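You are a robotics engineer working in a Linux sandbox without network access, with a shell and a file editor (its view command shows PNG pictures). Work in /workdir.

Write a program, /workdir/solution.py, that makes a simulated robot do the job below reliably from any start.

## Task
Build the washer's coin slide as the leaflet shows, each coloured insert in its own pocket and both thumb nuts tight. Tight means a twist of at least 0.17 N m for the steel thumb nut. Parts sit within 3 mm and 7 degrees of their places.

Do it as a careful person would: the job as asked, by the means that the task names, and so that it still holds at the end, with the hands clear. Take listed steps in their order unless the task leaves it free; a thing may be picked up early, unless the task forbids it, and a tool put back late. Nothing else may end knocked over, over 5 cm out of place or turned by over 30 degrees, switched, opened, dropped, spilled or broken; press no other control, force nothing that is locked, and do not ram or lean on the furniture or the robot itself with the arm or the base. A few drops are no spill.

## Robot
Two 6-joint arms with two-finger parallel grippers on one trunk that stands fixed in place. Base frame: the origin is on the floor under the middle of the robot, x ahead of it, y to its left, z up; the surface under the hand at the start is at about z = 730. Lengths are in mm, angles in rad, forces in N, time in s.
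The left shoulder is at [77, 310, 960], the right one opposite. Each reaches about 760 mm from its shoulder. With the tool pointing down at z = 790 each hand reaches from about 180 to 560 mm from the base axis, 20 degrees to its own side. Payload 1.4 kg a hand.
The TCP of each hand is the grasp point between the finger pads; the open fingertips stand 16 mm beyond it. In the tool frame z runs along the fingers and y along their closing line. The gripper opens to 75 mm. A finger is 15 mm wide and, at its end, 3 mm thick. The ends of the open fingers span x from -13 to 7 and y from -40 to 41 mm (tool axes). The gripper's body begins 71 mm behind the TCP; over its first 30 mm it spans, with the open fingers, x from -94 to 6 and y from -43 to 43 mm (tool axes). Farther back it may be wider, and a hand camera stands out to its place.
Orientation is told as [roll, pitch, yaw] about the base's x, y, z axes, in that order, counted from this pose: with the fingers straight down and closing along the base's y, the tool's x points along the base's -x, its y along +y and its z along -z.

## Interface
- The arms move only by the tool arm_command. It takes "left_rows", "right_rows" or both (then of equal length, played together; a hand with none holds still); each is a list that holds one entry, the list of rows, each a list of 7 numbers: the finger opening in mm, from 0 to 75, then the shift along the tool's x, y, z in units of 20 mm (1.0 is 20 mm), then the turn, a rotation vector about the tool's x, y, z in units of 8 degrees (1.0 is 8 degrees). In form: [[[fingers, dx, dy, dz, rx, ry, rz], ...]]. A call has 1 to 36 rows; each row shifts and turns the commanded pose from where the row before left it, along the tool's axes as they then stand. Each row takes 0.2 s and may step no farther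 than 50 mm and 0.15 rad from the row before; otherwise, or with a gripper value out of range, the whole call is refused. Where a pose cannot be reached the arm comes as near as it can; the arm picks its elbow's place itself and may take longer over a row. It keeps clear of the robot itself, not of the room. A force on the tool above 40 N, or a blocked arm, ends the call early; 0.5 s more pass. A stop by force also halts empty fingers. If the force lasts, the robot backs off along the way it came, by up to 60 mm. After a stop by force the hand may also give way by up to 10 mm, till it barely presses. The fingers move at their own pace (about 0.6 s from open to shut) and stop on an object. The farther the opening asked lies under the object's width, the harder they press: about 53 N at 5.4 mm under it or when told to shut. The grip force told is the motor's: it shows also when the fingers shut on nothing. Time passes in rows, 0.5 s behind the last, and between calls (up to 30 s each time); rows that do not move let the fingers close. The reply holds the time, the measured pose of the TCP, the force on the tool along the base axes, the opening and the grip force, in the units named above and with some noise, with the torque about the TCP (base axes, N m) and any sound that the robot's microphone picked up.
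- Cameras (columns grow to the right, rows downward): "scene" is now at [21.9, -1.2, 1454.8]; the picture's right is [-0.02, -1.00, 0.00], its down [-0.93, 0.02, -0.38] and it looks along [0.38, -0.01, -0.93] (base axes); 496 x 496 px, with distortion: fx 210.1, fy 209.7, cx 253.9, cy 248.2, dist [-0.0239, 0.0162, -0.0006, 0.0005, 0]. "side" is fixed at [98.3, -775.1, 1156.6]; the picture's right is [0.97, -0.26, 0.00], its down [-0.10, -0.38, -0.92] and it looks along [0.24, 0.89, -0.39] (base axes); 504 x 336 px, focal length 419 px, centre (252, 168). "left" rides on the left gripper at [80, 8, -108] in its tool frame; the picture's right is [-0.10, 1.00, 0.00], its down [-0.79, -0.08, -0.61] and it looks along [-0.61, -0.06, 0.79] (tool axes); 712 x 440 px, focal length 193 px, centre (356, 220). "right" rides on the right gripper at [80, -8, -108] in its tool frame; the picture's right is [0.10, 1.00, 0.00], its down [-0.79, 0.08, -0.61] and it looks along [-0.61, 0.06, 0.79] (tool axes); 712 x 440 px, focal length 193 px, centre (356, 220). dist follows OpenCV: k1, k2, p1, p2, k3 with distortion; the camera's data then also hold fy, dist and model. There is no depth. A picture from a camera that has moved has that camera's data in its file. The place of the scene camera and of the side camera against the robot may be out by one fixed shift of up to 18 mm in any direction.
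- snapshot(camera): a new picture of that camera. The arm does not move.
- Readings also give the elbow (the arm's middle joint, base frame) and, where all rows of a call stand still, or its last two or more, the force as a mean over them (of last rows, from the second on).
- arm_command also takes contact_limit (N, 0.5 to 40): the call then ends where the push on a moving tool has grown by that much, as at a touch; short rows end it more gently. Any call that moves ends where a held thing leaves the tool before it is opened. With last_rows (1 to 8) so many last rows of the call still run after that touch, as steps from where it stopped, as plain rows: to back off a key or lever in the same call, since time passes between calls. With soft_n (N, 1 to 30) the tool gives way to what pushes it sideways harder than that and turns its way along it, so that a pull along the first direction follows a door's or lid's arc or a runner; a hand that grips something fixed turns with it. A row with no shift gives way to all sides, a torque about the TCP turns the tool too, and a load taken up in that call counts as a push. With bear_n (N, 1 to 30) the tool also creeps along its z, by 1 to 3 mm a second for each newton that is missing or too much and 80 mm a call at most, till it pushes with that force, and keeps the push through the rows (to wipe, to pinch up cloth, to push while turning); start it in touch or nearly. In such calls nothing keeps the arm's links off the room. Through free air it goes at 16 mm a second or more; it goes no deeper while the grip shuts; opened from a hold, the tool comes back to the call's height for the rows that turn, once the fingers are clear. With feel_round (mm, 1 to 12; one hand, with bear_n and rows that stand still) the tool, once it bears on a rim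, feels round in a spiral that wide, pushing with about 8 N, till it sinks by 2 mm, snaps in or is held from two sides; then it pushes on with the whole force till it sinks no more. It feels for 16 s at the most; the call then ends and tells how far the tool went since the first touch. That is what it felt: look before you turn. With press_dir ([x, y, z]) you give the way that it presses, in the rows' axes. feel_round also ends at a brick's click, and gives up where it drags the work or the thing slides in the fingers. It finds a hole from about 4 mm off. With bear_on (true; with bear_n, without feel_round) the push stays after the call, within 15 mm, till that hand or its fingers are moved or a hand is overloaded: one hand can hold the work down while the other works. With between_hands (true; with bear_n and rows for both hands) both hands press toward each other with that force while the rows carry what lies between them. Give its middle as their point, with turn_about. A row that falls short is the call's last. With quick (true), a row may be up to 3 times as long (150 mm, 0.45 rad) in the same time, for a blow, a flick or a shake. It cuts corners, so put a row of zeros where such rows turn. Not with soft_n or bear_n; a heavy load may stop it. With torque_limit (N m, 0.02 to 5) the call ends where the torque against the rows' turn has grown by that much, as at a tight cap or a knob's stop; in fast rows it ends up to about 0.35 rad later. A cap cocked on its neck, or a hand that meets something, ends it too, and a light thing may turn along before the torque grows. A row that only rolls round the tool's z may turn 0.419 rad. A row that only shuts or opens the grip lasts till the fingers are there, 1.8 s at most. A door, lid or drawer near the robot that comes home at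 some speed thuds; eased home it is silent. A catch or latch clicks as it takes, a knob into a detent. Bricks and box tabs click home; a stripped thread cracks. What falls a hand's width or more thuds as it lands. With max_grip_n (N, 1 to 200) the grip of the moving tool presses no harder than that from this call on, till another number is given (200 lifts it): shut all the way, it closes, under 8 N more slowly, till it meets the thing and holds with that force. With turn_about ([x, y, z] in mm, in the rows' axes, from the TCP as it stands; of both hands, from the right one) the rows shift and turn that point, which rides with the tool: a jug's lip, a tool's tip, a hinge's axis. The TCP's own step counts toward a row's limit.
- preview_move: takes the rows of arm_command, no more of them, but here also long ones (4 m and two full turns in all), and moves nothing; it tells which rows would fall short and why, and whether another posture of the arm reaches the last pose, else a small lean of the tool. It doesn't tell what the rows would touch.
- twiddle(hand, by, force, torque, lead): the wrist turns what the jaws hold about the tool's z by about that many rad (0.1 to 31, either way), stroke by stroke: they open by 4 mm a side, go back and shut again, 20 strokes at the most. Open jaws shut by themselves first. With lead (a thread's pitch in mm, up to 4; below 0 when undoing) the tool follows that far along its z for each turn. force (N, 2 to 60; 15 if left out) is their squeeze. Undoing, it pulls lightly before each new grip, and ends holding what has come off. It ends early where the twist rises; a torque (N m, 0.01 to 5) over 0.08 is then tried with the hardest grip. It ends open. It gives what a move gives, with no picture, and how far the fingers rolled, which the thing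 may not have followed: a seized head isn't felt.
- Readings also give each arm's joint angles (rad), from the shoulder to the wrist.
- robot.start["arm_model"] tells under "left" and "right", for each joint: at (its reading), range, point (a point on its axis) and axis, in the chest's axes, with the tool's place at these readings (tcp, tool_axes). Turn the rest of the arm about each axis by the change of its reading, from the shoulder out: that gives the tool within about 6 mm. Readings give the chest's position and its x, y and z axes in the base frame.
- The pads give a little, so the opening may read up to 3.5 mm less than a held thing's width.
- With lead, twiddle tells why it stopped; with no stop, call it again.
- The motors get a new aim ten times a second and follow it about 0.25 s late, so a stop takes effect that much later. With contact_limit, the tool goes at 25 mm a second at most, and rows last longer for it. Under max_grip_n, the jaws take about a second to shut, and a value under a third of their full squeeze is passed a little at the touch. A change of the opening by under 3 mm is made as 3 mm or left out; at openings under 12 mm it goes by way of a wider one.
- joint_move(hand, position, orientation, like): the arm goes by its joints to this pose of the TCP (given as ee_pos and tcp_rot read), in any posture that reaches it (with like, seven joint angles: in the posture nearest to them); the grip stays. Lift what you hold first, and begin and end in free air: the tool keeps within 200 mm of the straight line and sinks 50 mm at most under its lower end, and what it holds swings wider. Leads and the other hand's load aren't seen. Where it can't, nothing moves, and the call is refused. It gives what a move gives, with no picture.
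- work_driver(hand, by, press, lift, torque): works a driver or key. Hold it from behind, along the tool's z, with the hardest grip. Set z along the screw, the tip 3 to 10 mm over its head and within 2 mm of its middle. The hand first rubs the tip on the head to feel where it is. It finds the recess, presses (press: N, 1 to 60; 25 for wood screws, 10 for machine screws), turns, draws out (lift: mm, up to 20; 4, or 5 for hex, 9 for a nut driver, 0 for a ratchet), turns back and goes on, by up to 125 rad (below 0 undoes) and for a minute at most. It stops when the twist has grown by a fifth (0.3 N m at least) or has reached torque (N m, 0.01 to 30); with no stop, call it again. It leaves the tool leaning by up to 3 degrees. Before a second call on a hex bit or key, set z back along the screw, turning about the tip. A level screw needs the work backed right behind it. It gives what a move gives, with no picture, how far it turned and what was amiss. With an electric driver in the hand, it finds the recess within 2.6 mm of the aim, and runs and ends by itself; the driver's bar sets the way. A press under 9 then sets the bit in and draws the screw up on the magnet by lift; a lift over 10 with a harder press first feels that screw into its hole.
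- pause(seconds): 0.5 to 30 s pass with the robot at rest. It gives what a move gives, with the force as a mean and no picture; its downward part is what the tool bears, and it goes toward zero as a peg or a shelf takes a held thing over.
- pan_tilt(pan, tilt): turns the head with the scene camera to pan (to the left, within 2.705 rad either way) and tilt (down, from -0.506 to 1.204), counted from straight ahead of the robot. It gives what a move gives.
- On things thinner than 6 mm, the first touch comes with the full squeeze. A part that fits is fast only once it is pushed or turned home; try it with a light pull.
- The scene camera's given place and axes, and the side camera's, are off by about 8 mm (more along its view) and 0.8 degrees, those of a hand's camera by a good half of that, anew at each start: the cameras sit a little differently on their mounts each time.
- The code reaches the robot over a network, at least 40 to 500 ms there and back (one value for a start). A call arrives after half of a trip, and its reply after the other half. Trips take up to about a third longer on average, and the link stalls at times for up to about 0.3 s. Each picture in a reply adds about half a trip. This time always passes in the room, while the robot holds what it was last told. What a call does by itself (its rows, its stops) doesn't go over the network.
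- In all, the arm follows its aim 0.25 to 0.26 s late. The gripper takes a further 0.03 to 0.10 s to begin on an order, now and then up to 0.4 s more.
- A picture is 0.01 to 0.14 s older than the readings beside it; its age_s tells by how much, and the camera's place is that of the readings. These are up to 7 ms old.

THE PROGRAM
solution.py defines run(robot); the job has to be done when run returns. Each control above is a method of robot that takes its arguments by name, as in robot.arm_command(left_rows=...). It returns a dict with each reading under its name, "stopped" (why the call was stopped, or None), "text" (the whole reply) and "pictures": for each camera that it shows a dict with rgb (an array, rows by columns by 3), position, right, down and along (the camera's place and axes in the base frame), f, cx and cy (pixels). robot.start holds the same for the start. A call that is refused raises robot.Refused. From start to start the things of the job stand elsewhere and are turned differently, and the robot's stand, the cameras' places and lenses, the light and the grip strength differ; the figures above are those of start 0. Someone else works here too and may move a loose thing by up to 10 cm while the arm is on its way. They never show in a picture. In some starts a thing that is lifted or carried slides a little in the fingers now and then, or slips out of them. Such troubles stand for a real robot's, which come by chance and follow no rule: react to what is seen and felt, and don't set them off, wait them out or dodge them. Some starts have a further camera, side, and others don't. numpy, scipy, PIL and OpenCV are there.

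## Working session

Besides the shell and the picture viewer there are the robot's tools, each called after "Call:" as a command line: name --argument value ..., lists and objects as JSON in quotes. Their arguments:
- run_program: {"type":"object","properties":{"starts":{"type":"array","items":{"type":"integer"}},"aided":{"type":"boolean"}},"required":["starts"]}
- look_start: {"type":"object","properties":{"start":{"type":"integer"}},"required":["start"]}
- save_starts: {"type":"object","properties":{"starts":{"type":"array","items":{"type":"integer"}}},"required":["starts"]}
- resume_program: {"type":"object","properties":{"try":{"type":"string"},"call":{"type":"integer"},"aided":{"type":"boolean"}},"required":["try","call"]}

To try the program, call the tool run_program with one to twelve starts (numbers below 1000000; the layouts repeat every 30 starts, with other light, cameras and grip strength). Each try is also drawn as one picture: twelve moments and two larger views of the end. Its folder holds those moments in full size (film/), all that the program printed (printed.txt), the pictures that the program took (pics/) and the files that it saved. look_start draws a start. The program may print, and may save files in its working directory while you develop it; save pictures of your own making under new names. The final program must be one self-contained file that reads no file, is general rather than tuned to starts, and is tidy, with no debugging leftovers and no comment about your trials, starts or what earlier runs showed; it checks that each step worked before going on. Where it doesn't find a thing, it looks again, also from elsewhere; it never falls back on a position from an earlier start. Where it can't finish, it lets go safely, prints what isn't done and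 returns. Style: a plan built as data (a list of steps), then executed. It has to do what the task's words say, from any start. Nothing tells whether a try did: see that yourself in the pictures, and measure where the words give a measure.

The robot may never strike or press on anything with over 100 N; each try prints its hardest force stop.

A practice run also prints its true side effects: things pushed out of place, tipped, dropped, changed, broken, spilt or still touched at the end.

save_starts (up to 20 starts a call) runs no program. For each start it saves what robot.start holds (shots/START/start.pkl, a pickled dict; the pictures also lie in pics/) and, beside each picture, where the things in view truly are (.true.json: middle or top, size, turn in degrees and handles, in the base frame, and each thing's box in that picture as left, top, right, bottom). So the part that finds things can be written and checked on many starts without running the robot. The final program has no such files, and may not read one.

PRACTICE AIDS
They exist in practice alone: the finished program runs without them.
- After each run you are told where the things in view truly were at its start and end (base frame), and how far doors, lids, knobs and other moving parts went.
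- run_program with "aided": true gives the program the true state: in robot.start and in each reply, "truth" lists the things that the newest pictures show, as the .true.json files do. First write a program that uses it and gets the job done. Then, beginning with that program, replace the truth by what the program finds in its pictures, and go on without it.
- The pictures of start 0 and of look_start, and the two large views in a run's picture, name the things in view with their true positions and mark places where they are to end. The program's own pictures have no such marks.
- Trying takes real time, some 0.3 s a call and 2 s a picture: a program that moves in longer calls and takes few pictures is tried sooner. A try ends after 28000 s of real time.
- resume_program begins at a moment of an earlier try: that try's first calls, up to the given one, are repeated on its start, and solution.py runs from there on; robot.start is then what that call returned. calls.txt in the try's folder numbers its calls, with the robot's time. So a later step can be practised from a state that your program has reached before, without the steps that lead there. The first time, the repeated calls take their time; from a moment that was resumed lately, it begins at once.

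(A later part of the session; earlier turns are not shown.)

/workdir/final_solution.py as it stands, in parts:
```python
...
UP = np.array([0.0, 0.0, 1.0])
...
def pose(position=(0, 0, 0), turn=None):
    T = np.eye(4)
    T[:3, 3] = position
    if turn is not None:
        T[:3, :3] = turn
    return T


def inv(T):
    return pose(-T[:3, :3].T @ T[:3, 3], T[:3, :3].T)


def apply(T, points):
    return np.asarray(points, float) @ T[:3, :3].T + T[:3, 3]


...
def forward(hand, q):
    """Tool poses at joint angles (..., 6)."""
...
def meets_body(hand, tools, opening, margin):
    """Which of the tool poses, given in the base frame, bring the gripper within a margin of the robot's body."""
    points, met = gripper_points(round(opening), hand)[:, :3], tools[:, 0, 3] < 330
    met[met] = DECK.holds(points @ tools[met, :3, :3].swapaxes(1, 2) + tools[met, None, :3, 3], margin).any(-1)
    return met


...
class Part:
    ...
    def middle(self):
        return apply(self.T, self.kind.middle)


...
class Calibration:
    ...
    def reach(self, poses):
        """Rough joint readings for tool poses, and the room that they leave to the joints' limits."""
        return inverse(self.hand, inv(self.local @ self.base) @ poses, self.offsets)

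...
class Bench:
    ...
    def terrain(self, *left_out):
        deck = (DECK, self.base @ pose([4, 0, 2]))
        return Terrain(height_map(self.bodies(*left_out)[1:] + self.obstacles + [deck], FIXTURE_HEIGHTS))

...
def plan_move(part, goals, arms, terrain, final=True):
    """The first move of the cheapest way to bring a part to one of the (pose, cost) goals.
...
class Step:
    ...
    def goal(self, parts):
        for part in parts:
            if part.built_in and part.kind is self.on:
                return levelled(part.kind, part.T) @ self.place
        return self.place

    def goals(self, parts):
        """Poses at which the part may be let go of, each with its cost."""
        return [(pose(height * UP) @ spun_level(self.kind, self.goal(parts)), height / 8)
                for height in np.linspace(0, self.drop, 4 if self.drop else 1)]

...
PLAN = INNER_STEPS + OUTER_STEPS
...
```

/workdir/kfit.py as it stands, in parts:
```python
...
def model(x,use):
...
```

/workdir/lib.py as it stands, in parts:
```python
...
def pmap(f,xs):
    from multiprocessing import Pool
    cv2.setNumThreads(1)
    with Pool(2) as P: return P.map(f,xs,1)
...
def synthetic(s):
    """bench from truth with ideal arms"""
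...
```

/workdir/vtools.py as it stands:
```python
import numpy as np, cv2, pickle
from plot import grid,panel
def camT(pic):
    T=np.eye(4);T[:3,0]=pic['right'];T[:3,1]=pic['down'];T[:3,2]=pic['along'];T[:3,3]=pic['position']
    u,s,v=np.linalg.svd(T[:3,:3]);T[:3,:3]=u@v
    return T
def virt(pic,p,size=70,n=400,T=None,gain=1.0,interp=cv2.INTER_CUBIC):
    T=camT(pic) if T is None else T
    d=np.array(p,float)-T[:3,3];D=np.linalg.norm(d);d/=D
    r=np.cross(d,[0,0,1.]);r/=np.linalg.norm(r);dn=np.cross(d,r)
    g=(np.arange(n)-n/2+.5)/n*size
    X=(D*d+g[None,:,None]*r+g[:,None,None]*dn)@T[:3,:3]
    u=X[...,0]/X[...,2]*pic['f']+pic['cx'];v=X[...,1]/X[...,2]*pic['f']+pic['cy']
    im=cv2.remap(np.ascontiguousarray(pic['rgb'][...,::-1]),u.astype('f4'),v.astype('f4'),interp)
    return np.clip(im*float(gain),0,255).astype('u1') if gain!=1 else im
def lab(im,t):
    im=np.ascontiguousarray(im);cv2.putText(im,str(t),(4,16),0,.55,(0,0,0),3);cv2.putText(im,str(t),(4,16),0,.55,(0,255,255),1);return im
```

```bash
cd /workdir && export OMP_NUM_THREADS=1 OPENBLAS_NUM_THREADS=1 && cat t34.py && cat > t64.py <<'EOF'
from lib import *
def margin(h,T,op): return ([m for m in range(2,41) if meets_body(h,T[None],op,m)[0]]+[99])[0]
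def go(s):
    b=synthetic(s);out=[]
    for step in PLAN:
        ps=[p for p in b.parts if p.kind is step.kind and not p.built_in]
        if not ps: continue
        p=ps[0];m=plan_move(p,step.goals(b.parts),b.arms,b.terrain(p))
        if np.isfinite(m.cost):
            ms=[margin(m.arm.hand,forward(m.arm.hand,m.arm.model.reach(pose(z*UP)@T@m.grasp)[0]),m.width+13) for T in (p.T,m.target) for z in (0,35)]
            if min(ms)<24: out.append(f'{p.kind.name[:7]} {m.arm.hand[0]} {apply(inv(b.base),p.middle()).round()} c{m.cost:.1f} {ms}')
        else: out.append(f'{p.kind.name[:7]} INF')
        p.T=step.goal(b.parts);p.built_in=step
    print(s,' | '.join(out),flush=True)
pmap(go,[int(x) for x in sys.argv[1:]] or range(30))
EOF
python t64.py 2 9 12 17 18 26 27 28 0 1 3 5 7 10 11 14 15 23 24 25 29
```

```text
from lib import *
def tiltof(T): return round(math.acos(np.clip(-T[2,2],-1,1))/DEG*(1 if T[2,0]>0 else -1))
def go(s):
    b=with_found(runof(s)) if any(r.endswith('start%d'%s) for r in RUNS) else synthetic(s);out=[];t=time.time()
    for st in PLAN:
        c=[p for p in b.parts if p.kind is st.kind and not p.built_in]
        if not c: continue
        p=c[0];terr=b.terrain(p);txt=st.kind.name.split()[-1 if st.kind in(ROLLER,CARRIER,SPRING,COVER,NUT,PLATE) else 0][:4]
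        for k in range(5):
            m=plan_move(p,st.goals(b.parts),b.arms,terr)
            if np.isinf(m.cost):
                g=grasps_of(p.kind);txt+=' NONE(pick %.1f goal %.1f)'%(Station(g,spun_level(p.kind,p.T),b.arms,terr).costs.min(),min(Station(g,T,b.arms,terr).costs.min() for T,_ in st.goals(b.parts)));break
            if k==0: txt+=' %.0f'%m.cost
            txt+=' %s%d>%d w%.0f'%(m.arm.hand[0].upper(),tiltof(p.T@m.grasp),tiltof(m.target@m.grasp),m.width)+'*'*(not m.square);p.T=m.target
            if m.final: break
        p.T=st.goal(b.parts);p.built_in=True
        if 'NONE' in txt or k or m.cost>4 or st.kind is CARRIER: out.append(txt)
    print(s,b.arms[0].model.board[:2,3].round(),'%.0fs'%(time.time()-t),' | '.join(out),flush=True)
if __name__=='__main__':
    t=time.time()
    for k in BYNAME.values(): g=grasps_of(k)
    pmap(go,[int(x) for x in sys.argv[1:]] or range(30))
2 
9 guide r l [212. 105. 749.] c0.6 [15, 35, 99, 99] | ratchet r [ 211. -113.  750.] c1.3 [21, 99, 99, 99] | black i r [203.  33. 754.] c0.5 [23, 37, 99, 99] | yellow  r [ 204. -357.  754.] c0.9 [24, 19, 99, 99] | blue in r [ 179. -221.  744.] c5.7 [15, 10, 99, 99] | price p r [ 305. -303.  761.] c0.6 [19, 99, 99, 99]
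17 price p r [ 268. -360.  761.] c0.6 [21, 29, 99, 99]
12 green i r [ 183. -263.  754.] c6.2 [12, 7, 99, 99] | chute c l [246. 268. 761.] c0.3 [27, 22, 99, 99]
18 black i r [ 268. -220.  754.] c0.5 [23, 99, 99, 99] | yellow  INF | green i r [ 187. -156.  754.] c1.5 [18, 18, 99, 99] | chute c l [237. 182. 761.] c0.3 [14, 27, 99, 99] | price p r [ 297. -296.  761.] c0.6 [15, 99, 99, 99]
27 coin ca r [226. -57. 764.] c0.9 [19, 34, 99, 99] | black i r [ 223. -264.  754.] c0.8 [29, 18, 99, 99] | price p r [ 281. -328.  761.] c0.6 [21, 99, 99, 99]
28 black i r [ 192. -144.  754.] c4.3 [19, 17, 99, 99]
26 return  l [193. 202. 737.] c8.2 [14, 10, 99, 99] | black i r [ 270. -227.  754.] c0.6 [14, 99, 99, 99] | blue in r [ 210. -247.  754.] c3.0 [16, 23, 99, 99] | chute c l [283. 226. 761.] c0.3 [21, 99, 99, 99]
0 black i r [ 587. -273.  734.] c8.3 [99, 99, 19, 28] | yellow  l [ 210. -187.  744.] c1.8 [14, 21, 99, 99]
3 black i INF
1 
5 
10 
7 ratchet r [ 200. -233.  736.] c10.2 [24, 12, 99, 99]
11 coin ca r [322.  30. 764.] c0.4 [17, 31, 99, 99] | ratchet r [ 279. -249.  736.] c7.2 [21, 39, 99, 99]
14 
15 
23 
25 
24 
29 
```

```bash
cd /workdir && ls && wc -l src/*.py exp_a.py final.py mk.sh && cat mk.sh exp_a.py steps.py final.py
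```

```text
__pycache__
ba0.pkl
ba1.py
ba2.py
e1.py
e2.py
e3.py
ed.py
exp_a.py
exp_joint.py
exp_joint2.py
exp_play.py
exp_prev.py
exp_survey.py
f1.py
final.py
final_solution.py
finger.pkl
g0.pkl
g1.pkl
g2.pkl
g3.pkl
gauge.py
geo.py
h1.py
h2.py
hpar.pkl
kfit.pkl
kfit.py
kfit2.py
kfit3.py
kin.py
lib.py
match0.pkl
mk.sh
mont.py
names.py
o2.py
ortho.py
p1.py
p2.pkl
p2.py
p3.py
p4.py
p5.py
p6.py
pics
play.pkl
plot.py
reach1.py
rect_leaf.py
replay.py
runs
shots
solution.py
src
src_ctx7
src_ctx8
start0
steps.py
t1.py
t10.py
t11.py
t12.py
t13.py
t14.py
t15.py
t16.py
t17.py
t18.py
t19.py
t2.py
t20.py
t21.py
t22.py
t23.py
t24.py
t25.py
t26.py
t27.log
t27.py
t28.py
t29.py
t3.py
t30.py
t31.py
t32.py
t33.py
t34.py
t35.py
t36.py
t37.py
t38.py
t39.py
t4.py
t40.py
t41.py
t42.py
t43.py
t44.py
t45.py
t46.py
t47.py
t48.py
t49.py
t5.py
t50.py
t51.py
t52.py
t53.py
t54.py
t55.py
t56.py
t57.py
t58.py
t59.py
t6.py
t60.py
t61.py
t62.py
t63.py
t64.py
t7.py
t8.py
t9.py
tiles.py
tstat.py
v
vtools.py
zoom.py
   170 src/a_geom.py
   143 src/b_shape.py
   167 src/c_models.py
   137 src/c_parts.py
   295 src/d_vision.py
   312 src/e_arm.py
    59 src/f_views.py
   269 src/g_find.py
   216 src/h_bench.py
   198 src/i_plan.py
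   405 src/j_work.py
    44 src/k_steps.py
    14 src/l_run.py
    71 src/x_dev.py
    25 exp_a.py
     6 final.py
     2 mk.sh
  2533 total
#!/bin/bash
cd /workdir; cat src/[a-w]_*.py src/x_dev.py "$@" > solution.py; python -m py_compile solution.py

_run=run
def run(robot):
    import traceback
    robot=Spy(robot);SPY.append(robot);t0=time.process_time();t1=time.time();B=[]
    _explore,_carry=Builder.explore,Builder.carry_out
    def explore(b):
        B.append(b);_explore(b);note('missing',[k.name for k in b.missing()],'leaflet',b.obstacles[0][1][:3,3])
        for p in b.parts: note('found',p.kind.name,p.fit,p.middle(),p.T[2,:3],[],p)
    def carry(b,s):
        try: _carry(b,s)
        except Unfinished as e:
            note('UNFINISHED',e);print(e)
            if not GO_ON: raise
            for l in (INNER_STEPS,OUTER_STEPS):
                if s in l: l.remove(s)
        note('TIME',s.kind.name,round(time.time()-t1),round(time.process_time()-t0))
    Builder.explore,Builder.carry_out=explore,carry
    if not TIGHTEN: Screwing.tighten=lambda s,t:None
    for l in (INNER_STEPS,OUTER_STEPS): l[:]=[s for s in l if PLAN.index(s) in STEPS]
    _complete=Builder.complete;Builder.complete=lambda b,steps:steps and _complete(b,steps)
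    try: _run(robot)
    except Exception: note(traceback.format_exc()[-1200:]);print(NOTES[-1][-300:])
    dump(B[0])
    print('cpu',round(time.process_time()-t0),'real',round(time.time()-t1),'mishaps',[n for n in NOTES if 'MISHAP' in n])
STEPS=list(range(18));TIGHTEN=False;GO_ON=True
import glob,re
s=''.join(open(f).read() for f in sorted(glob.glob('/workdir/src/[a-w]_*.py')))
s=s.replace('def note(*words):\n    pass\n\n\n','').replace('LOG = []\n\n\n','').replace('TRACE = []\n','')
s=''.join(l for l in s.splitlines(True) if not re.match(r'\s*(note\(|TRACE\.|LOG\.)',l))
assert not re.search(r'\bnote\(|TRACE|LOG\b',s)
compile(s,'final','exec');open('/workdir/final_solution.py','w').write(s);print(len(s.splitlines()),'lines; longest',max(map(len,s.splitlines())))
```

```bash
cd /workdir && cat src/a_geom.py src/c_models.py src/e_arm.py
```

```text
import copy
import itertools
import math
from functools import lru_cache
from itertools import product

import numpy as np
import cv2
from scipy.spatial.transform import Rotation


class Mishap(Exception):
    """A part is not where it was thought to be."""


class Unfinished(Exception):
    """The job can't go on."""


def note(*words):
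    pass


# ---------------------------------------------------------------- poses

DEG = math.pi / 180
UP = np.array([0.0, 0.0, 1.0])
HOME = np.eye(4)
LEVEL = np.eye(6)[[0, 1, 5]]
TOOL_DOWN = np.diag([-1.0, 1.0, -1.0])


def rot(vector):
    return cv2.Rodrigues(np.asarray(vector, float))[0]


def rotvec(matrix):
    return Rotation.from_matrix(matrix).as_rotvec()


def rx(a):
    return rot([a, 0, 0])


def ry(a):
    return rot([0, a, 0])


def rz(a):
    return rot([0, 0, a])


def pose(position=(0, 0, 0), turn=None):
    T = np.eye(4)
    T[:3, 3] = position
    if turn is not None:
        T[:3, :3] = turn
    return T


def inv(T):
    return pose(-T[:3, :3].T @ T[:3, 3], T[:3, :3].T)


def apply(T, points):
    return np.asarray(points, float) @ T[:3, :3].T + T[:3, 3]


def nudged(T, twist, pivot):
    """T shifted by twist[:3] and turned by twist[3:] about the pivot."""
    turn = rot(twist[3:])
    return pose(turn @ (T[:3, 3] - pivot) + pivot + twist[:3], turn @ T[:3, :3])


def twist_between(T, T0, pivot):
    """The twist about the pivot that takes T0 to T."""
    D = T @ inv(T0)
    return np.r_[apply(D, pivot) - pivot, rotvec(D[:3, :3])]


def doubts(turn, shifts, turns):
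    """The covariance of a twist, given as spreads along the axes of a frame."""
    frame = np.kron(np.eye(2), turn)
    return frame @ np.diag(np.r_[shifts, turns] ** 2) @ frame.T


def unit(v):
    v = np.asarray(v, float)
    return v / (np.linalg.norm(v, axis=-1, keepdims=True) + 1e-12)


def wrap(a):
    return (a + math.pi) % (2 * math.pi) - math.pi


def tool_turn(yaw, tilt=0.0):
    """Fingers down, closing level; they lean by tilt toward the heading yaw."""
    return rz(yaw) @ ry(-tilt) @ TOOL_DOWN


# ---------------------------------------------------------------- kinematics

SIDE = {"left": 1.0, "right": -1.0}
JOINT_LOW = np.array([-2.583, -1.536, 0.035, -1.536, 0.035, -2.059])
JOINT_HIGH = np.array([3.019, 2.059, 3.054, 1.536, 3.107, 2.059])
UPPER_ARM, FOREARM, FOREARM_BEND = 264.0, math.hypot(245, 60), math.atan2(60, 245)
WRIST, WRIST_TO_TCP = 74.0, np.array([44.0, 0.0, 166.2])


def chain(hand, q):
    """Tool pose, and a point and the axis of each joint, at the joint angles q."""
    s = SIDE[hand]
    R = rz(-s * q[0])
    foot = np.array([60.0, 300.0 * s, 960.0])
    pitch_axis = R[:, 1]
    shoulder = foot + 20 * R[:, 0]
    elbow = shoulder + R @ ry(q[1]) @ [0, 0, UPPER_ARM]
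    cuff = elbow + R @ ry(q[1] + q[2] - FOREARM_BEND) @ [0, 0, FOREARM]
    R = R @ ry(q[1] + q[2] + q[3])
    wrist = cuff + WRIST * R[:, 2]
    swing_axis = -s * R[:, 0]
    R = R @ rx(-s * q[4]) @ ry(q[5])
    roll_axis = R[:, 1]
    R = R @ rx(s * math.pi / 2)
    points = np.array([foot, shoulder, elbow, cuff, wrist, wrist])
    axes = np.array([[0, 0, -s], pitch_axis, pitch_axis, pitch_axis, swing_axis, roll_axis])
    return pose(wrist + R @ WRIST_TO_TCP, R), points, axes


def forward(hand, q):
    """Tool poses at joint angles (..., 6)."""
    s, (heading, lift, elbow, cuff, swing, roll) = SIDE[hand], np.reshape(q, (-1, 6)).T
    slopes = np.array([lift, lift + elbow - FOREARM_BEND, lift + elbow + cuff])
    out, up = ([UPPER_ARM, FOREARM, WRIST] @ f(slopes) for f in (np.sin, np.cos))
    T = np.tile(HOME, (len(out), 1, 1))
    if len(T):
        T[:, :3, :3] = (Rotation.from_euler("ZYX", np.c_[-s * heading, slopes[2], -s * swing])
                        * Rotation.from_rotvec(np.outer(roll, [0, 1, 0]))).as_matrix() @ rx(s * math.pi / 2)
    wrist = np.c_[60 + (20 + out) * np.cos(heading), s * (300 - (20 + out) * np.sin(heading)), 960 + up]
    T[:, :3, 3] = wrist + T[:, :3, :3] @ WRIST_TO_TCP
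    return T.reshape(np.shape(q)[:-1] + (4, 4))


def jacobian(hand, q):
    T, points, axes = chain(hand, q)
    return np.vstack([np.cross(axes, T[:3, 3] - points).T, axes.T])


def inverse(hand, T, offsets=np.zeros(6)):
    """Joint readings for tool poses (..., 4, 4), and how far (rad) they stay inside the limits."""
    s = SIDE[hand]
    R = T[..., :3, :3]
    w = T[..., :3, 3] - R @ WRIST_TO_TCP - [60.0, 300.0 * s, 960.0]
    heading = np.arctan2(w[..., 1], w[..., 0])
    c, n = np.cos(heading)[..., None], np.sin(heading)[..., None]
    out, side, up = c * R[..., 0, :] + n * R[..., 1, :], c * R[..., 1, :] - n * R[..., 0, :], R[..., 2, :]
    pitch = np.arctan2(out[..., 2], up[..., 2]) % (2 * math.pi)
    swing = np.arccos(np.clip(-s * side[..., 2], -1, 1))
    across = np.cos(pitch)[..., None] * out - np.sin(pitch)[..., None] * up
    roll = np.arctan2(s * across[..., 1], across[..., 0])
    a = np.hypot(w[..., 0], w[..., 1]) - 20 - WRIST * np.sin(pitch)
    b = w[..., 2] - WRIST * np.cos(pitch)
    cos_bend = (a * a + b * b - UPPER_ARM ** 2 - FOREARM ** 2) / (2 * UPPER_ARM * FOREARM)
    bend = np.arccos(np.clip(cos_bend, -1, 1))
    lift = np.arctan2(a, b) - np.arctan2(FOREARM * np.sin(bend), UPPER_ARM + FOREARM * np.cos(bend))
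    elbow = bend + FOREARM_BEND
    q = np.stack([-s * heading, lift, elbow, pitch - lift - elbow, swing, roll], -1) - offsets
    room = np.minimum(q - JOINT_LOW, JOINT_HIGH - q).min(-1)
    stretch = 0.7 * (bend - np.maximum(cos_bend - 1, 0) - 0.2 - max(offsets[2], 0))
    return q, np.minimum(room, stretch)


# ---------------------------------------------------------------- the work place
# The work frame has its origin on the board, midway between the two studs; x points away from the robot.

BOARD_HEIGHT = 740.0
TABLE_Z, FLOOR_Z = -10.0, 20.0
BOARD = (-230.0, 110.0, -355.0, 305.0)
TABLE = (-257.0, 460.0, -620.0, 580.0)
PLINTH = (-62.0, 62.0, -139.0, 109.0)
HOUSING = (-49.0, 49.0, -126.0, 100.6)
PINS = [(38.6, 30.0), (38.6, -30.0), (-38.6, 30.0), (-38.6, -30.0)]
STUDS = [(40.0, 0.0), (-40.0, 0.0)]
PILLAR_TOP, STUD_TOP = 46.2, 63.5
HOLDER = (-121.8, -290.3)
LABELS = [(-225.1, -211.0, -85.2, 35.0, 0.0), (-60.3, -51.0, -50.2, 20.1, 7.9)]


def fixture_shape():
    """The board with its wooden rests, and the housing on its green plinth."""
    shape = Shape(6.0).box(*BOARD, TABLE_Z, 0).rim(*LABELS[0])
    shape.spacing = 3.5
    for y in (-210.2, -290.2):
        shape.box(-69.6, 49.8, y - 18.8, y + 18.8, 0, 7.8)
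        for x in (-60, -10, 40):
            shape.rim(x - 4.8, x + 4.8, y - 13.8, y + 13.8, 7.8)
    x, y = HOLDER
    for side in (-1, 1):
        shape.box(*sorted((x + side * 3.1, x + side * 9.1)), y - 28.1, y + 28.1, 0, 11.6)
        shape.box(x - 3.1, x + 3.1, *sorted((y + side * 22.1, y + side * 28.1)), 0, 11.6, edges=("high",))
    for x0, x1, y in ((-195, -105, 141.8), (-195, -105, 239.8), (-200, -133.2, 33.0), (-200, -133.2, -107.1)):
        shape.box(x0, x1, y - 3.8, y + 3.8, 0, 7.6)
    shape.box(*PLINTH, 0, 7.9).rim(*LABELS[1]).box(*HOUSING, 7.9, FLOOR_Z)
    shape.box(-49, 49, 92.4, 100.6, FLOOR_Z, 46.0).box(-6.2, 6.2, 21.7, 33.3, FLOOR_Z, 28.8)
    for side in (-1, 1):
        shape.box(*sorted((side * 30.4, side * 36.6)), -126.0, -51.4, FLOOR_Z, 29.0)
    shape.spacing = 2.5
    for x, y in PINS:
        shape.post(x, y, 2.9, FLOOR_Z, 45.0)
    for x, y in STUDS:
        shape.post(x, y, 6.85, FLOOR_Z, PILLAR_TOP).post(x, y, 2.9, PILLAR_TOP, STUD_TOP)
    for x, y in product((-29.1, -9.2, 9.2, 29.1), (52.0, 86.1)):
        shape.box(x - 1.3, x + 1.3, y - 3, y + 3, FLOOR_Z, 27.0)
    for x, y in product((-44.0, -24.0), (143.0, 177.0, 228.0, 262.0)):
        shape.box(x - 1.3, x + 1.3, y - 3, y + 3, 0, 7.3)
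    return shape


FIXTURE = fixture_shape()

# ---------------------------------------------------------------- the gripper

# Along a finger: z, x of its back edge, x of its front face, thickness.
FINGER = np.array([[16, -5.0, 5.9, 2.7], [12, -9.2, 5.8, 3.5], [4, -16.3, 6.0, 4.9], [-6, -23.7, 5.5, 7.0],
                   [-18, -36.0, 6.2, 10.2], [-32, -57.0, 6.2, 16.2], [-44, -77.0, 6.0, 21.7],
                   [-54, -92.0, 7.0, 24.2], [-71, -94.0, 7.0, 25.0]])
FULL_OPENING = 75.0
CAMERA_MOUNT = {"left": pose([80.92, 8.28, -107.58], rot([-0.4969, -0.5476, 1.6012])),
                "right": pose([79.86, -7.46, -107.56], rot([-0.5341, -0.4838, 1.4144]))}


def finger_section(row, side, opening):
    z, back, front, thickness = row
    return raised(rectangle(back, front, side * opening / 2, side * (opening / 2 + thickness)), z)


@lru_cache(maxsize=None)
def gripper_shape(opening):
    """What the gripper hides from its camera, with the outline of its fingers as edges."""
    shape = Shape(2.0).box(-94, 10, -48, 48, -101, -60, edges=()).box(-84, -4, -38, 38, -220, -101, edges=())
    for side in (-1, 1):
        sections = [finger_section(row, side, opening) for row in FINGER]
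        for low, high in zip(sections, sections[1:]):
            shape.solid(low, high, ())
        outline = [s[2] for s in sections[6::-1]] + [sections[0][1]]
        outline += [s[0] for s in sections[:5]] if opening > 40 else []
        for a, b in zip(outline, outline[1:]):
            shape.line(a, b, unit([1, 0, -1]), unit([1, 0, -1]))
    return shape


@lru_cache(maxsize=None)
def gripper_points(opening, hand=None):
    """Points over the gripper, and over a hand's camera: x, y, z and the level of the terrain that each has to clear."""
    points = []
    for z in (16, 12, 8, 3, -3, -10, -19, -30, -42, -54, -68):
        back, front, thickness = (np.interp(-z, -FINGER[:, 0], FINGER[:, k]) for k in (1, 2, 3))
        level = 0 if z > -15 else 1
        across = np.linspace(back - 1, front + 0.5, 2 + int((front - back) / (7 + 8 * level)))
        for x, y, side in product(across, (0.8, thickness), (-1, 1)):
            points.append([x, side * (opening / 2 + y), z, level])
    points += [[x, y, z, 2] for x, y, z in product((-94, -69, -44, -19, 6), (-43, -15, 15, 43), (-71, -101))]
    points += [[x, y, z, 2] for (x, y), z in product(circle(-44, 0, 36, 8), (-130, -165, -200))]
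    if hand:
        box = apply(CAMERA_MOUNT[hand], list(product((-11, 0, 11), (-11, 0, 11), (-5, -16, -27))))
        points += [[*point, 1] for point in np.vstack([box, np.linspace([-10, 0, -115], box[-2], 8)])]
    return np.array(points)


# ---------------------------------------------------------------- heights, for keeping clear of things

GROUND_CORNER, GROUND_CELLS = np.array([-720.0, -800.0]), (1200, 1600)
SIDE_MARGINS, HEIGHT_MARGINS = (1, 4, 10), np.array([0.8, 3.0, 6.0])


def cells(points):
    i = np.clip((points[..., 0] - GROUND_CORNER[0]).astype(np.int32), 0, GROUND_CELLS[0] - 1)
    return i, np.clip((points[..., 1] - GROUND_CORNER[1]).astype(np.int32), 0, GROUND_CELLS[1] - 1)


def stamp(heights, shape, T):
    """Raises a map of heights (1 mm cells) to the top of the shape."""
    for planes, corners, _, _ in shape.solids:
        corners, planes = apply(T, corners), planes @ inv(T)
        (i0, j0), (i1, j1) = cells(corners.min(0) - 1), cells(corners.max(0) + 2)
        x = (np.arange(i0, i1) + GROUND_CORNER[0] + 0.5)[:, None].astype(np.float32)
        y = (np.arange(j0, j1) + GROUND_CORNER[1] + 0.5)[None, :].astype(np.float32)
        top, bottom = np.full((i1 - i0, j1 - j0), corners[:, 2].max(), np.float32), corners[:, 2].min()
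        for a, b, c, d in planes:
            level = -(a * x + b * y + d - 0.3 * math.hypot(a, b)) / (c if abs(c) > 1e-4 else 1e-4)
            top, bottom = (top, np.maximum(bottom, level)) if c <= -1e-4 else (np.minimum(top, level), bottom)
        patch = heights[i0:i1, j0:j1]
        np.maximum(patch, np.where(top >= bottom, top, TABLE_Z), out=patch, casting="unsafe")
    return heights


def height_map(bodies, start=None):
    heights = np.full(GROUND_CELLS, TABLE_Z, np.float32) if start is None else start.copy()
    for shape, T in bodies:
        stamp(heights, shape, T)
    return heights


class Terrain:
    """A map of heights: as it is, a little shrunk, and widened by a few margins."""

    def __init__(self, heights):
        self.heights, self.supports = heights, cv2.erode(heights, np.ones((3, 3), np.uint8))
        self.levels = np.stack([cv2.dilate(heights, cv2.getStructuringElement(cv2.MORPH_ELLIPSE, (2 * m + 1,) * 2))
                                for m in SIDE_MARGINS])

    def depth(self, poses, points, wider=0):
        """How far the points, carried by each of the poses, would have to rise to be clear."""
        poses, own = poses.astype(np.float32), points[:, 3].astype(int)
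        placed = points[:, :3].astype(np.float32) @ poses[..., :3, :3].swapaxes(-1, -2) + poses[..., None, :3, 3]
        i, j = cells(placed)
        return (self.levels[np.minimum(own + wider, 2), i, j] + HEIGHT_MARGINS[own] - placed[..., 2]).max(-1)


def deck_shape():
    """The robot's own deck, mast and shoulders, in the base frame."""
    shape = Shape(50.0).box(-160, 155, -445, 445, 790, 851, edges=()).box(-160, 60, -70, 70, 700, 1400, edges=())
    for y in (-300, 300):
        shape.box(-20, 95, y - 60, y + 60, 851, 940, edges=()).box(-20, 118, y - 65, y + 65, 940, 1000, edges=())
    return shape


def meets_body(hand, tools, opening, margin):
    """Which of the tool poses, given in the base frame, bring the gripper within a margin of the robot's body."""
    points, met = gripper_points(round(opening), hand)[:, :3], tools[:, 0, 3] < 330
    met[met] = DECK.holds(points @ tools[met, :3, :3].swapaxes(1, 2) + tools[met, None, :3, 3], margin).any(-1)
    return met


DECK = deck_shape()
LEAFLET_OUTLINE = np.array([[0, -210, 0], [0, 210, 0], [148.5, 210, 257], [148.5, -210, 257]])
LEAFLET = Shape(50.0).solid(raised(rectangle(-9, 170, -213, 213), TABLE_Z), raised(rectangle(148, 170, -213, 213), 262), ())


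# ---------------------------------------------------------------- what the readings mean

LINK_WEIGHTS = np.array([11.8, 9.8, 4.4, 3.9, 7.4])
NO_LOAD = 0.0, np.zeros(3)


def weight_torques(hand, q, load):
    """The torques (N m) on the joints from the arm's own weight, and from a load (N, point on the tool)."""
    T, points, axes = chain(hand, q)
    centres = np.vstack([(points[1:4] + points[2:5]) / 2, apply(T, [[-44, 0, -146], [-40, 0, -90], load[1]])])
    levers = np.triu((np.cross(centres - points[:, None], -UP) * axes[:, None]).sum(2), -1) / 1000
    return levers[:, :5] @ LINK_WEIGHTS, levers[:, 5] * load[0]


class Calibration:
    """Where an arm's tool and camera truly are in the work frame, learnt from the camera's pictures.

    Its errors are: a twist of the arm's foot, a twist of the camera's mount, and for each joint
    an offset and a sag under torque. A stance is the joint angles and the torques on them."""

    SPREAD = np.r_[[20] * 3, [0.03] * 3, [4.5] * 3, [0.008] * 3, [0.05] * 6, [0.001, 0.002, 0.003, 0.01, 0.01, 0.01]]
    SLOP = np.diag(np.r_[[0.35] * 3, [0.0012] * 3] ** 2)
    HEADING_SLOP = 0.0015
    FINGER_SLOP = np.diag(np.r_[[1.0] * 3, [0.003] * 3] ** 2)
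< truncated lines 364-366 >
..., self.board = hand, board
        self.sightings = {}
        self.fingers = fingers[0], np.linalg.solve(np.eye(6) + fingers[1] @ self.FINGER_SLOP, fingers[1])
        self.adopt(0 * self.SPREAD)
        self.solve()

    def adopt(self, errors):
        self.errors, self.offsets = errors, errors[12:18]
        self.foot = apply(inv(self.board), [60.0, 300.0 * SIDE[self.hand], 960.0])
        self.base, self.local = nudged(inv(self.board), errors[:6], self.foot), HOME
        self.mount = nudged(CAMERA_MOUNT[self.hand], errors[6:12], CAMERA_MOUNT[self.hand][:3, 3])

    def stance(self, q, load):
        return q, sum(weight_torques(self.hand, q, load))

    def tool(self, stance):
        return self.local @ self.base @ forward(self.hand, stance[0] + self.offsets + self.errors[18:] * stance[1])

    def camera(self, stance):
        """The camera's pose, and how it twists with each of the errors."""
        q, torques = stance
        T, points, axes = chain(self.hand, q + self.offsets + self.errors[18:] * torques)
        T, points, axes = self.base @ T, apply(self.base, points), axes @ self.base[:3, :3].T
        camera = T @ self.mount
        foot = np.eye(6)
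        foot[:3, 3:] = np.cross(np.eye(3), camera[:3, 3] - self.foot - self.errors[:3]).T
        joints = np.vstack([np.cross(axes, camera[:3, 3] - points).T, axes.T])
        return camera, np.hstack([foot, np.kron(np.eye(2), T[:3, :3]), joints, joints * torques])

    def expect(self, stance):
        """The camera's pose and its covariance."""
        camera, J = self.camera(stance)
        return camera, J @ self.covariance @ J.T + 2 * self.slop(J)

    def slop(self, J):
        return self.SLOP + np.outer(J[:, 12], J[:, 12]) * self.HEADING_SLOP ** 2

    def trust(self, picture):
        """For as long as the arm stays near, its tool is taken to be where this picture shows it."""
        self.local = picture.pose @ inv(self.camera(picture.stance)[0])

    def learn(self, picture, H, b):
        """Takes in where a picture shows the camera to be: H and b are the normal equations at that pose."""
        soften = np.linalg.inv(np.eye(6) + H @ self.slop(self.camera(picture.stance)[1]))
        self.sightings[picture.number] = picture.stance, picture.pose, soften @ H, soften @ b
        self.solve()

    def solve(self):
        for _ in range(3):
            H = np.diag(self.SPREAD ** -2)
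            b = -H @ self.errors
            H[6:12, 6:12] += self.fingers[1]
            b[6:12] += self.fingers[1] @ (self.fingers[0] - self.errors[6:12])
            for stance, seen, own_H, own_b in self.sightings.values():
                camera, J = self.camera(stance)
                miss = twist_between(camera, seen, seen[:3, 3])
                trust = 1 / (1 + miss @ own_H @ miss / 30) if len(self.sightings) > 4 and _ else 1
                H += trust * J.T @ own_H @ J
                b += trust * J.T @ (own_b - own_H @ miss)
            self.covariance = np.linalg.inv(H)
            self.adopt(self.errors + self.covariance @ b)

    def reach(self, poses):
        """Rough joint readings for tool poses, and the room that they leave to the joints' limits."""
        return inverse(self.hand, inv(self.local @ self.base) @ poses, self.offsets)

    def aim(self, T, load):
        q, torques = self.stance(self.reach(T)[0], load)
        return q - self.errors[18:] * torques


# ---------------------------------------------------------------- moving an arm
# Friction stops each joint short of its command, by a lag that grows with the torque that the joint bears.

IDLE_LAGS = np.array([[-11, -8, -8, -12, -13, -13], [10, 4, 4, 13, 13, 12]]) / 1000
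LOAD_LAGS = np.array([[0, -2.6, -2.2, -5.5, -18, 0], [0, 1.9, 1.6, 4.5, 16, 0]]) / 1000
PLAY = np.array([3.4, 1.5, 0.8, 1.0, 2.0, 1.3]) / 1000
STEP_NOISE = np.array([1.7, 3.0, 7.0, 3.5, 2.0, 2.0]) / 1000
STIFFNESS = np.array([80.0, 80.0, 80.0, 5.0, 5.0, 5.0])
LATE_ROWS = np.array([0.0, 0.0, 0.0, 1.1, 1.1, 1.1])
READING_WEIGHTS = np.r_[[0.15] * 3, [0.0007] * 3] ** -2
BODY_MARGIN = 11.0
JOINT_SETS = np.array(list(product((0, 1), repeat=6)))[1:]
TRACE = []


class Arm:
    """Moves one arm in the work frame."""

    def __init__(self, robot, hand):
        self.robot, self.hand = robot, hand
        self.model = Calibration(hand, pose([480, 0, BOARD_HEIGHT]))
        self.opening, self.load, self.held = FULL_OPENING, NO_LOAD, None
        self.wood, self.failures = np.zeros(3), []
        self.extra_lags, self.usual_fit = np.zeros((2, 6)), 0.6
        self.command, self.q = None, np.full(6, 9.0)
        self.read(robot.start)

    def read(self, reply):
        self.reply, self.width = reply, reply[self.hand + "_gripper_width"]
        q = np.array(reply[self.hand + "_joint angles"])[[0, 1, 3, 4, 5, 6]]
        turn = Rotation.from_euler("xyz", reply[self.hand + "_tcp_rot"]).as_matrix() @ TOOL_DOWN
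        self.refine(q, pose(reply[self.hand + "_ee_pos"], turn))

    def refine(self, q, told):
        """Works out the joint angles from their readings, a reading of the tool's pose and the motors' play."""
        J = jacobian(self.hand, q)
        miss, weighted = twist_between(told, forward(self.hand, q), told[:3, 3]), J.T * READING_WEIGHTS
        self.reading = q + np.linalg.solve(weighted @ J + READING_WEIGHTS[-1] * np.eye(6), weighted @ miss)
        lean = np.zeros(6)
        if self.command is not None:
            back, forth = self.lags(q)
            lean = np.clip((2 * (self.command - self.reading) - back - forth) / (forth - back), -1.2, 1.2)
            lean[0] = math.tanh(3 * lean[0])
        heading, self.q = self.q[0], self.reading - PLAY * lean
        if abs(self.reading[0] - heading) < PLAY[0] + 0.0004:
            self.q[0] = heading

    def lags(self, q):
        """The lag of each joint, going backward and forward."""
        own, borne = weight_torques(self.hand, q, self.load)
        return IDLE_LAGS + LOAD_LAGS * np.abs(own + borne) - borne / STIFFNESS + self.extra_lags

    def stance(self):
        return self.model.stance(self.q, self.load)

    def tool(self):
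        return self.model.tool(self.stance())

    def recommand(self):
        """Gives the arm a fresh command where it stands, so that the command is known again."""
        self.extra_lags -= self.extra_lags.mean(0)
        self.command = self.allowed(self.q + self.lags(self.q).mean(0))
        T = forward(self.hand, self.command)
        angles = Rotation.from_matrix(T[:3, :3] @ TOOL_DOWN).as_euler("xyz")
        try:
            self.read(self.robot.joint_move(hand=self.hand, position=T[:3, 3].tolist(), orientation=angles.tolist(),
                                            like=np.insert(self.command, 2, 0).tolist()))
        except self.robot.Refused:
            self.command = self.reading

    def allowed(self, q):
        """A command near q that the robot will follow: within the joints' limits and clear of its own body."""
        T, opening = forward(self.hand, q), max(self.opening, self.width)
        if meets_body(self.hand, T[None], opening, BODY_MARGIN)[0]:
            ways_out = np.array([pose(size * way) @ T for size in range(2, 42, 2) for way in (np.eye(3)[0], UP)])
            q = inverse(self.hand, ways_out[meets_body(self.hand, ways_out, opening, BODY_MARGIN).argmin()])[0]
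        return np.clip(q, JOINT_LOW + 0.005, JOINT_HIGH - 0.005)

    def span(self, a, b):
        """The length of a step between joint angles, in rows of the greatest size."""
        speed = jacobian(self.hand, (a + b) / 2) @ (b - a)
        return max(np.linalg.norm(speed[:3]) / 48, np.linalg.norm(speed[3:]) / 0.143, np.abs(b - a).max() / 0.25)

    def send(self, commands, grip=None, **options):
        """Plays a list of joint commands, after a change of grip if one is given; tells whether all of them ran."""
        rows, last = [], self.command
        if grip is not None:
            rows, self.opening = [[grip] + [0] * 6], grip
        for q in map(self.allowed, commands):
            poses = forward(self.hand, np.linspace(last, q, int(self.span(last, q)) + 2))
            for step in (inv(a) @ b for a, b in zip(poses, poses[1:])):
                rows.append(np.r_[self.opening, step[:3, 3] / 20, rotvec(step[:3, :3]) / (8 * DEG)].round(6).tolist())
            last = q
        self.command = last
        for first in range(0, len(rows), 36):
            reply = self.robot.arm_command(**{self.hand + "_rows": [rows[first:first + 36]]}, **options)
            if reply["stopped"] or any("out of reach" in key for key in reply):
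                self.command = None
                break
        width = self.width
        self.read(reply)
        if self.held and self.width < width - 2:
            raise Mishap("the %s slipped" % self.held.kind.name)
        return self.command is not None

    def follow(self, way, pace, rest=2, **options):
        """Leads the joints along a way, by about pace mm a row; joints that stay are left slack."""
        if self.command is None:
            self.recommand()
        way = np.vstack([self.q, way])
        lengths = np.cumsum([0] + [48 * self.span(a, b) + 1e-6 for a, b in zip(way, way[1:])])
        count = int(lengths[-1] / pace) + 2
        count += 2 * (pace > 12)
        speeds = np.minimum(np.minimum(np.arange(count) + 1, (np.arange(count)[::-1] + 1) ** 2 * min(1, 9 / pace)), 2.4)
        path = np.array([np.interp(np.cumsum(speeds) / speeds.sum() * lengths[-1], lengths, x) for x in way.T]).T
        commands, sense, reached = [], np.zeros(6), self.q
        for q, step in zip(path, np.diff(np.vstack([self.q, path]), axis=0)):
            moving = np.abs(q - reached) > 0.0006
            sense, reached = np.where(moving, np.sign(q - reached), sense), np.where(moving, q, reached)
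            back, forth = self.lags(q)
            held = q + (back + forth) / 2 + sense * (forth - back) / 2
            commands.append(held + LATE_ROWS * step)
        return self.send(commands + [held] * rest, **options)

    def learn_lags(self, start, end):
        """Takes in how far the joints stopped from the end of a gentle move in free air."""
        asked = np.sign(end - start) * (np.abs(end - start) > 0.001)
        surprise = np.clip(end - self.q, -0.012, 0.012) * (asked != 0)
        surprise = np.where(np.abs(self.q - start) > 0.0012, surprise, surprise + 0.002 * asked)
        self.extra_lags += surprise * (0.35 + 0.15 * asked * [[-1], [1]])

    def line(self, goal, pace=8.0, free=True):
        """Moves the tool straight to a pose."""
        start, q = self.tool(), self.q
        twist = twist_between(goal, start, start[:3, 3])
        way = [self.model.aim(nudged(start, s * twist, start[:3, 3]), self.load) for s in np.arange(1, 7) / 6]
        done = self.follow(way, pace)
        if done and free:
            self.learn_lags(q, way[-1])
        return done

    def miss(self, goal, point):
        """The twist from the tool to the goal, about a point given in the tool's axes."""
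        T = self.tool()
        return twist_between(goal, T, apply(T, point))

    def nudge(self, goal, point, tolerances, free=True, pace=3.5):
        """A short, fine move of a point on the tool, made with those joints that add the least noise."""
        T, start = self.tool(), self.q
        J = np.kron(np.eye(2), self.model.base[:3, :3]) @ jacobian(self.hand, self.q + self.model.offsets)
        J[:3] += np.cross(J[3:].T, T[:3, :3] @ point).T
        J, miss = J / tolerances[:, None], self.miss(goal, point) / tolerances
        A = J * JOINT_SETS[:, None]
        steps = np.linalg.solve(A.swapaxes(1, 2) @ A + 30 * np.eye(6), (miss @ A)[..., None])[..., 0]
        costs = ((steps @ J.T - miss) ** 2).sum(1) + 0.7 * ((A * STEP_NOISE) ** 2).sum((1, 2))
        end = start + steps[costs.argmin()]
        done = self.follow([end], pace, 3)
        if done and free:
            self.learn_lags(start, end)
        return done

    def settle(self, goal, point, tolerances, tries=6):
        """Nudges till the point is within the tolerances (x, y, z and three turns) of its place."""
        for left in range(tries, -1, -1):
            TRACE.append(self.miss(goal, point))
            if np.abs(self.miss(goal, point) / tolerances).max() < 1:
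                return True
            if not left or not self.nudge(goal, point, tolerances):
                return False

    def travel(self, goal, terrain, clearance=15.0):
        """Goes to a tool pose by the joints, rising over whatever is in the way."""
        self.model.local = HOME
        start, end = self.model.reach(np.array([self.tool(), goal]))[0]
        way = np.linspace(start, end, int(2.5 * self.span(start, end)) + 3)
        poses = self.model.base @ forward(self.hand, way + self.model.offsets)
        needed = poses[:, 2, 3] + terrain.depth(poses, self.points(), 2) + clearance
        level = np.linspace(poses[0, 2, 3], poses[-1, 2, 3], len(poses))
        needed = np.max([np.pad(needed, 2, "edge")[k:k + len(poses)] for k in range(5)] + [level], 0)
        poses[:, 2, 3] = np.minimum(np.maximum.accumulate(needed), np.maximum.accumulate(needed[::-1])[::-1])
        return self.follow([self.model.aim(T, self.load) for T in list(poses) + [goal]], 36.0)

    def swing(self, goal, centre, angle, pace, **options):
        """Turns the tool about an upright axis, by about the angle, so that it ends at the goal."""
        start = nudged(goal, np.r_[0, 0, 0, -angle * UP], centre)
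        offset = twist_between(self.tool(), start, centre)
        way = [nudged(nudged(start, (1 - s) * offset, centre), np.r_[0, 0, 0, s * angle * UP], centre)
               for s in np.linspace(0, 1, int(abs(angle) / 0.1) + 2)[1:]]
        return self.follow([self.model.aim(T, self.load) for T in way], pace, **options)

    def snapshot(self):
        """A picture of the hand's camera, posed as the readings suggest."""
        picture = Picture(self.robot.snapshot(camera=self.hand)["pictures"][self.hand])
        self.refine(self.reading, picture.told @ inv(CAMERA_MOUNT[self.hand]))
        picture.hand, picture.stance, picture.opening = self.hand, self.stance(), round(self.width)
        picture.wood = self.wood
        return picture

    def grip(self, opening, **options):
        self.opening = opening
        self.read(self.robot.arm_command(**{self.hand + "_rows": [[[opening] + [0] * 6] * 2]}, **options))

    def carried(self):
        """The pose of the held part in the tool's axes."""
        return self.model.mount @ self.held.in_view

    def points(self):
        """Points over the gripper and what it holds, to be kept clear of things."""
        points = gripper_points(round(self.width if self.held else max(self.opening, self.width)), self.hand)
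        if self.held:
            load = apply(self.carried(), self.held.kind.points)
            points = np.vstack([points, np.c_[load, np.zeros(len(load))]])
        return points
```

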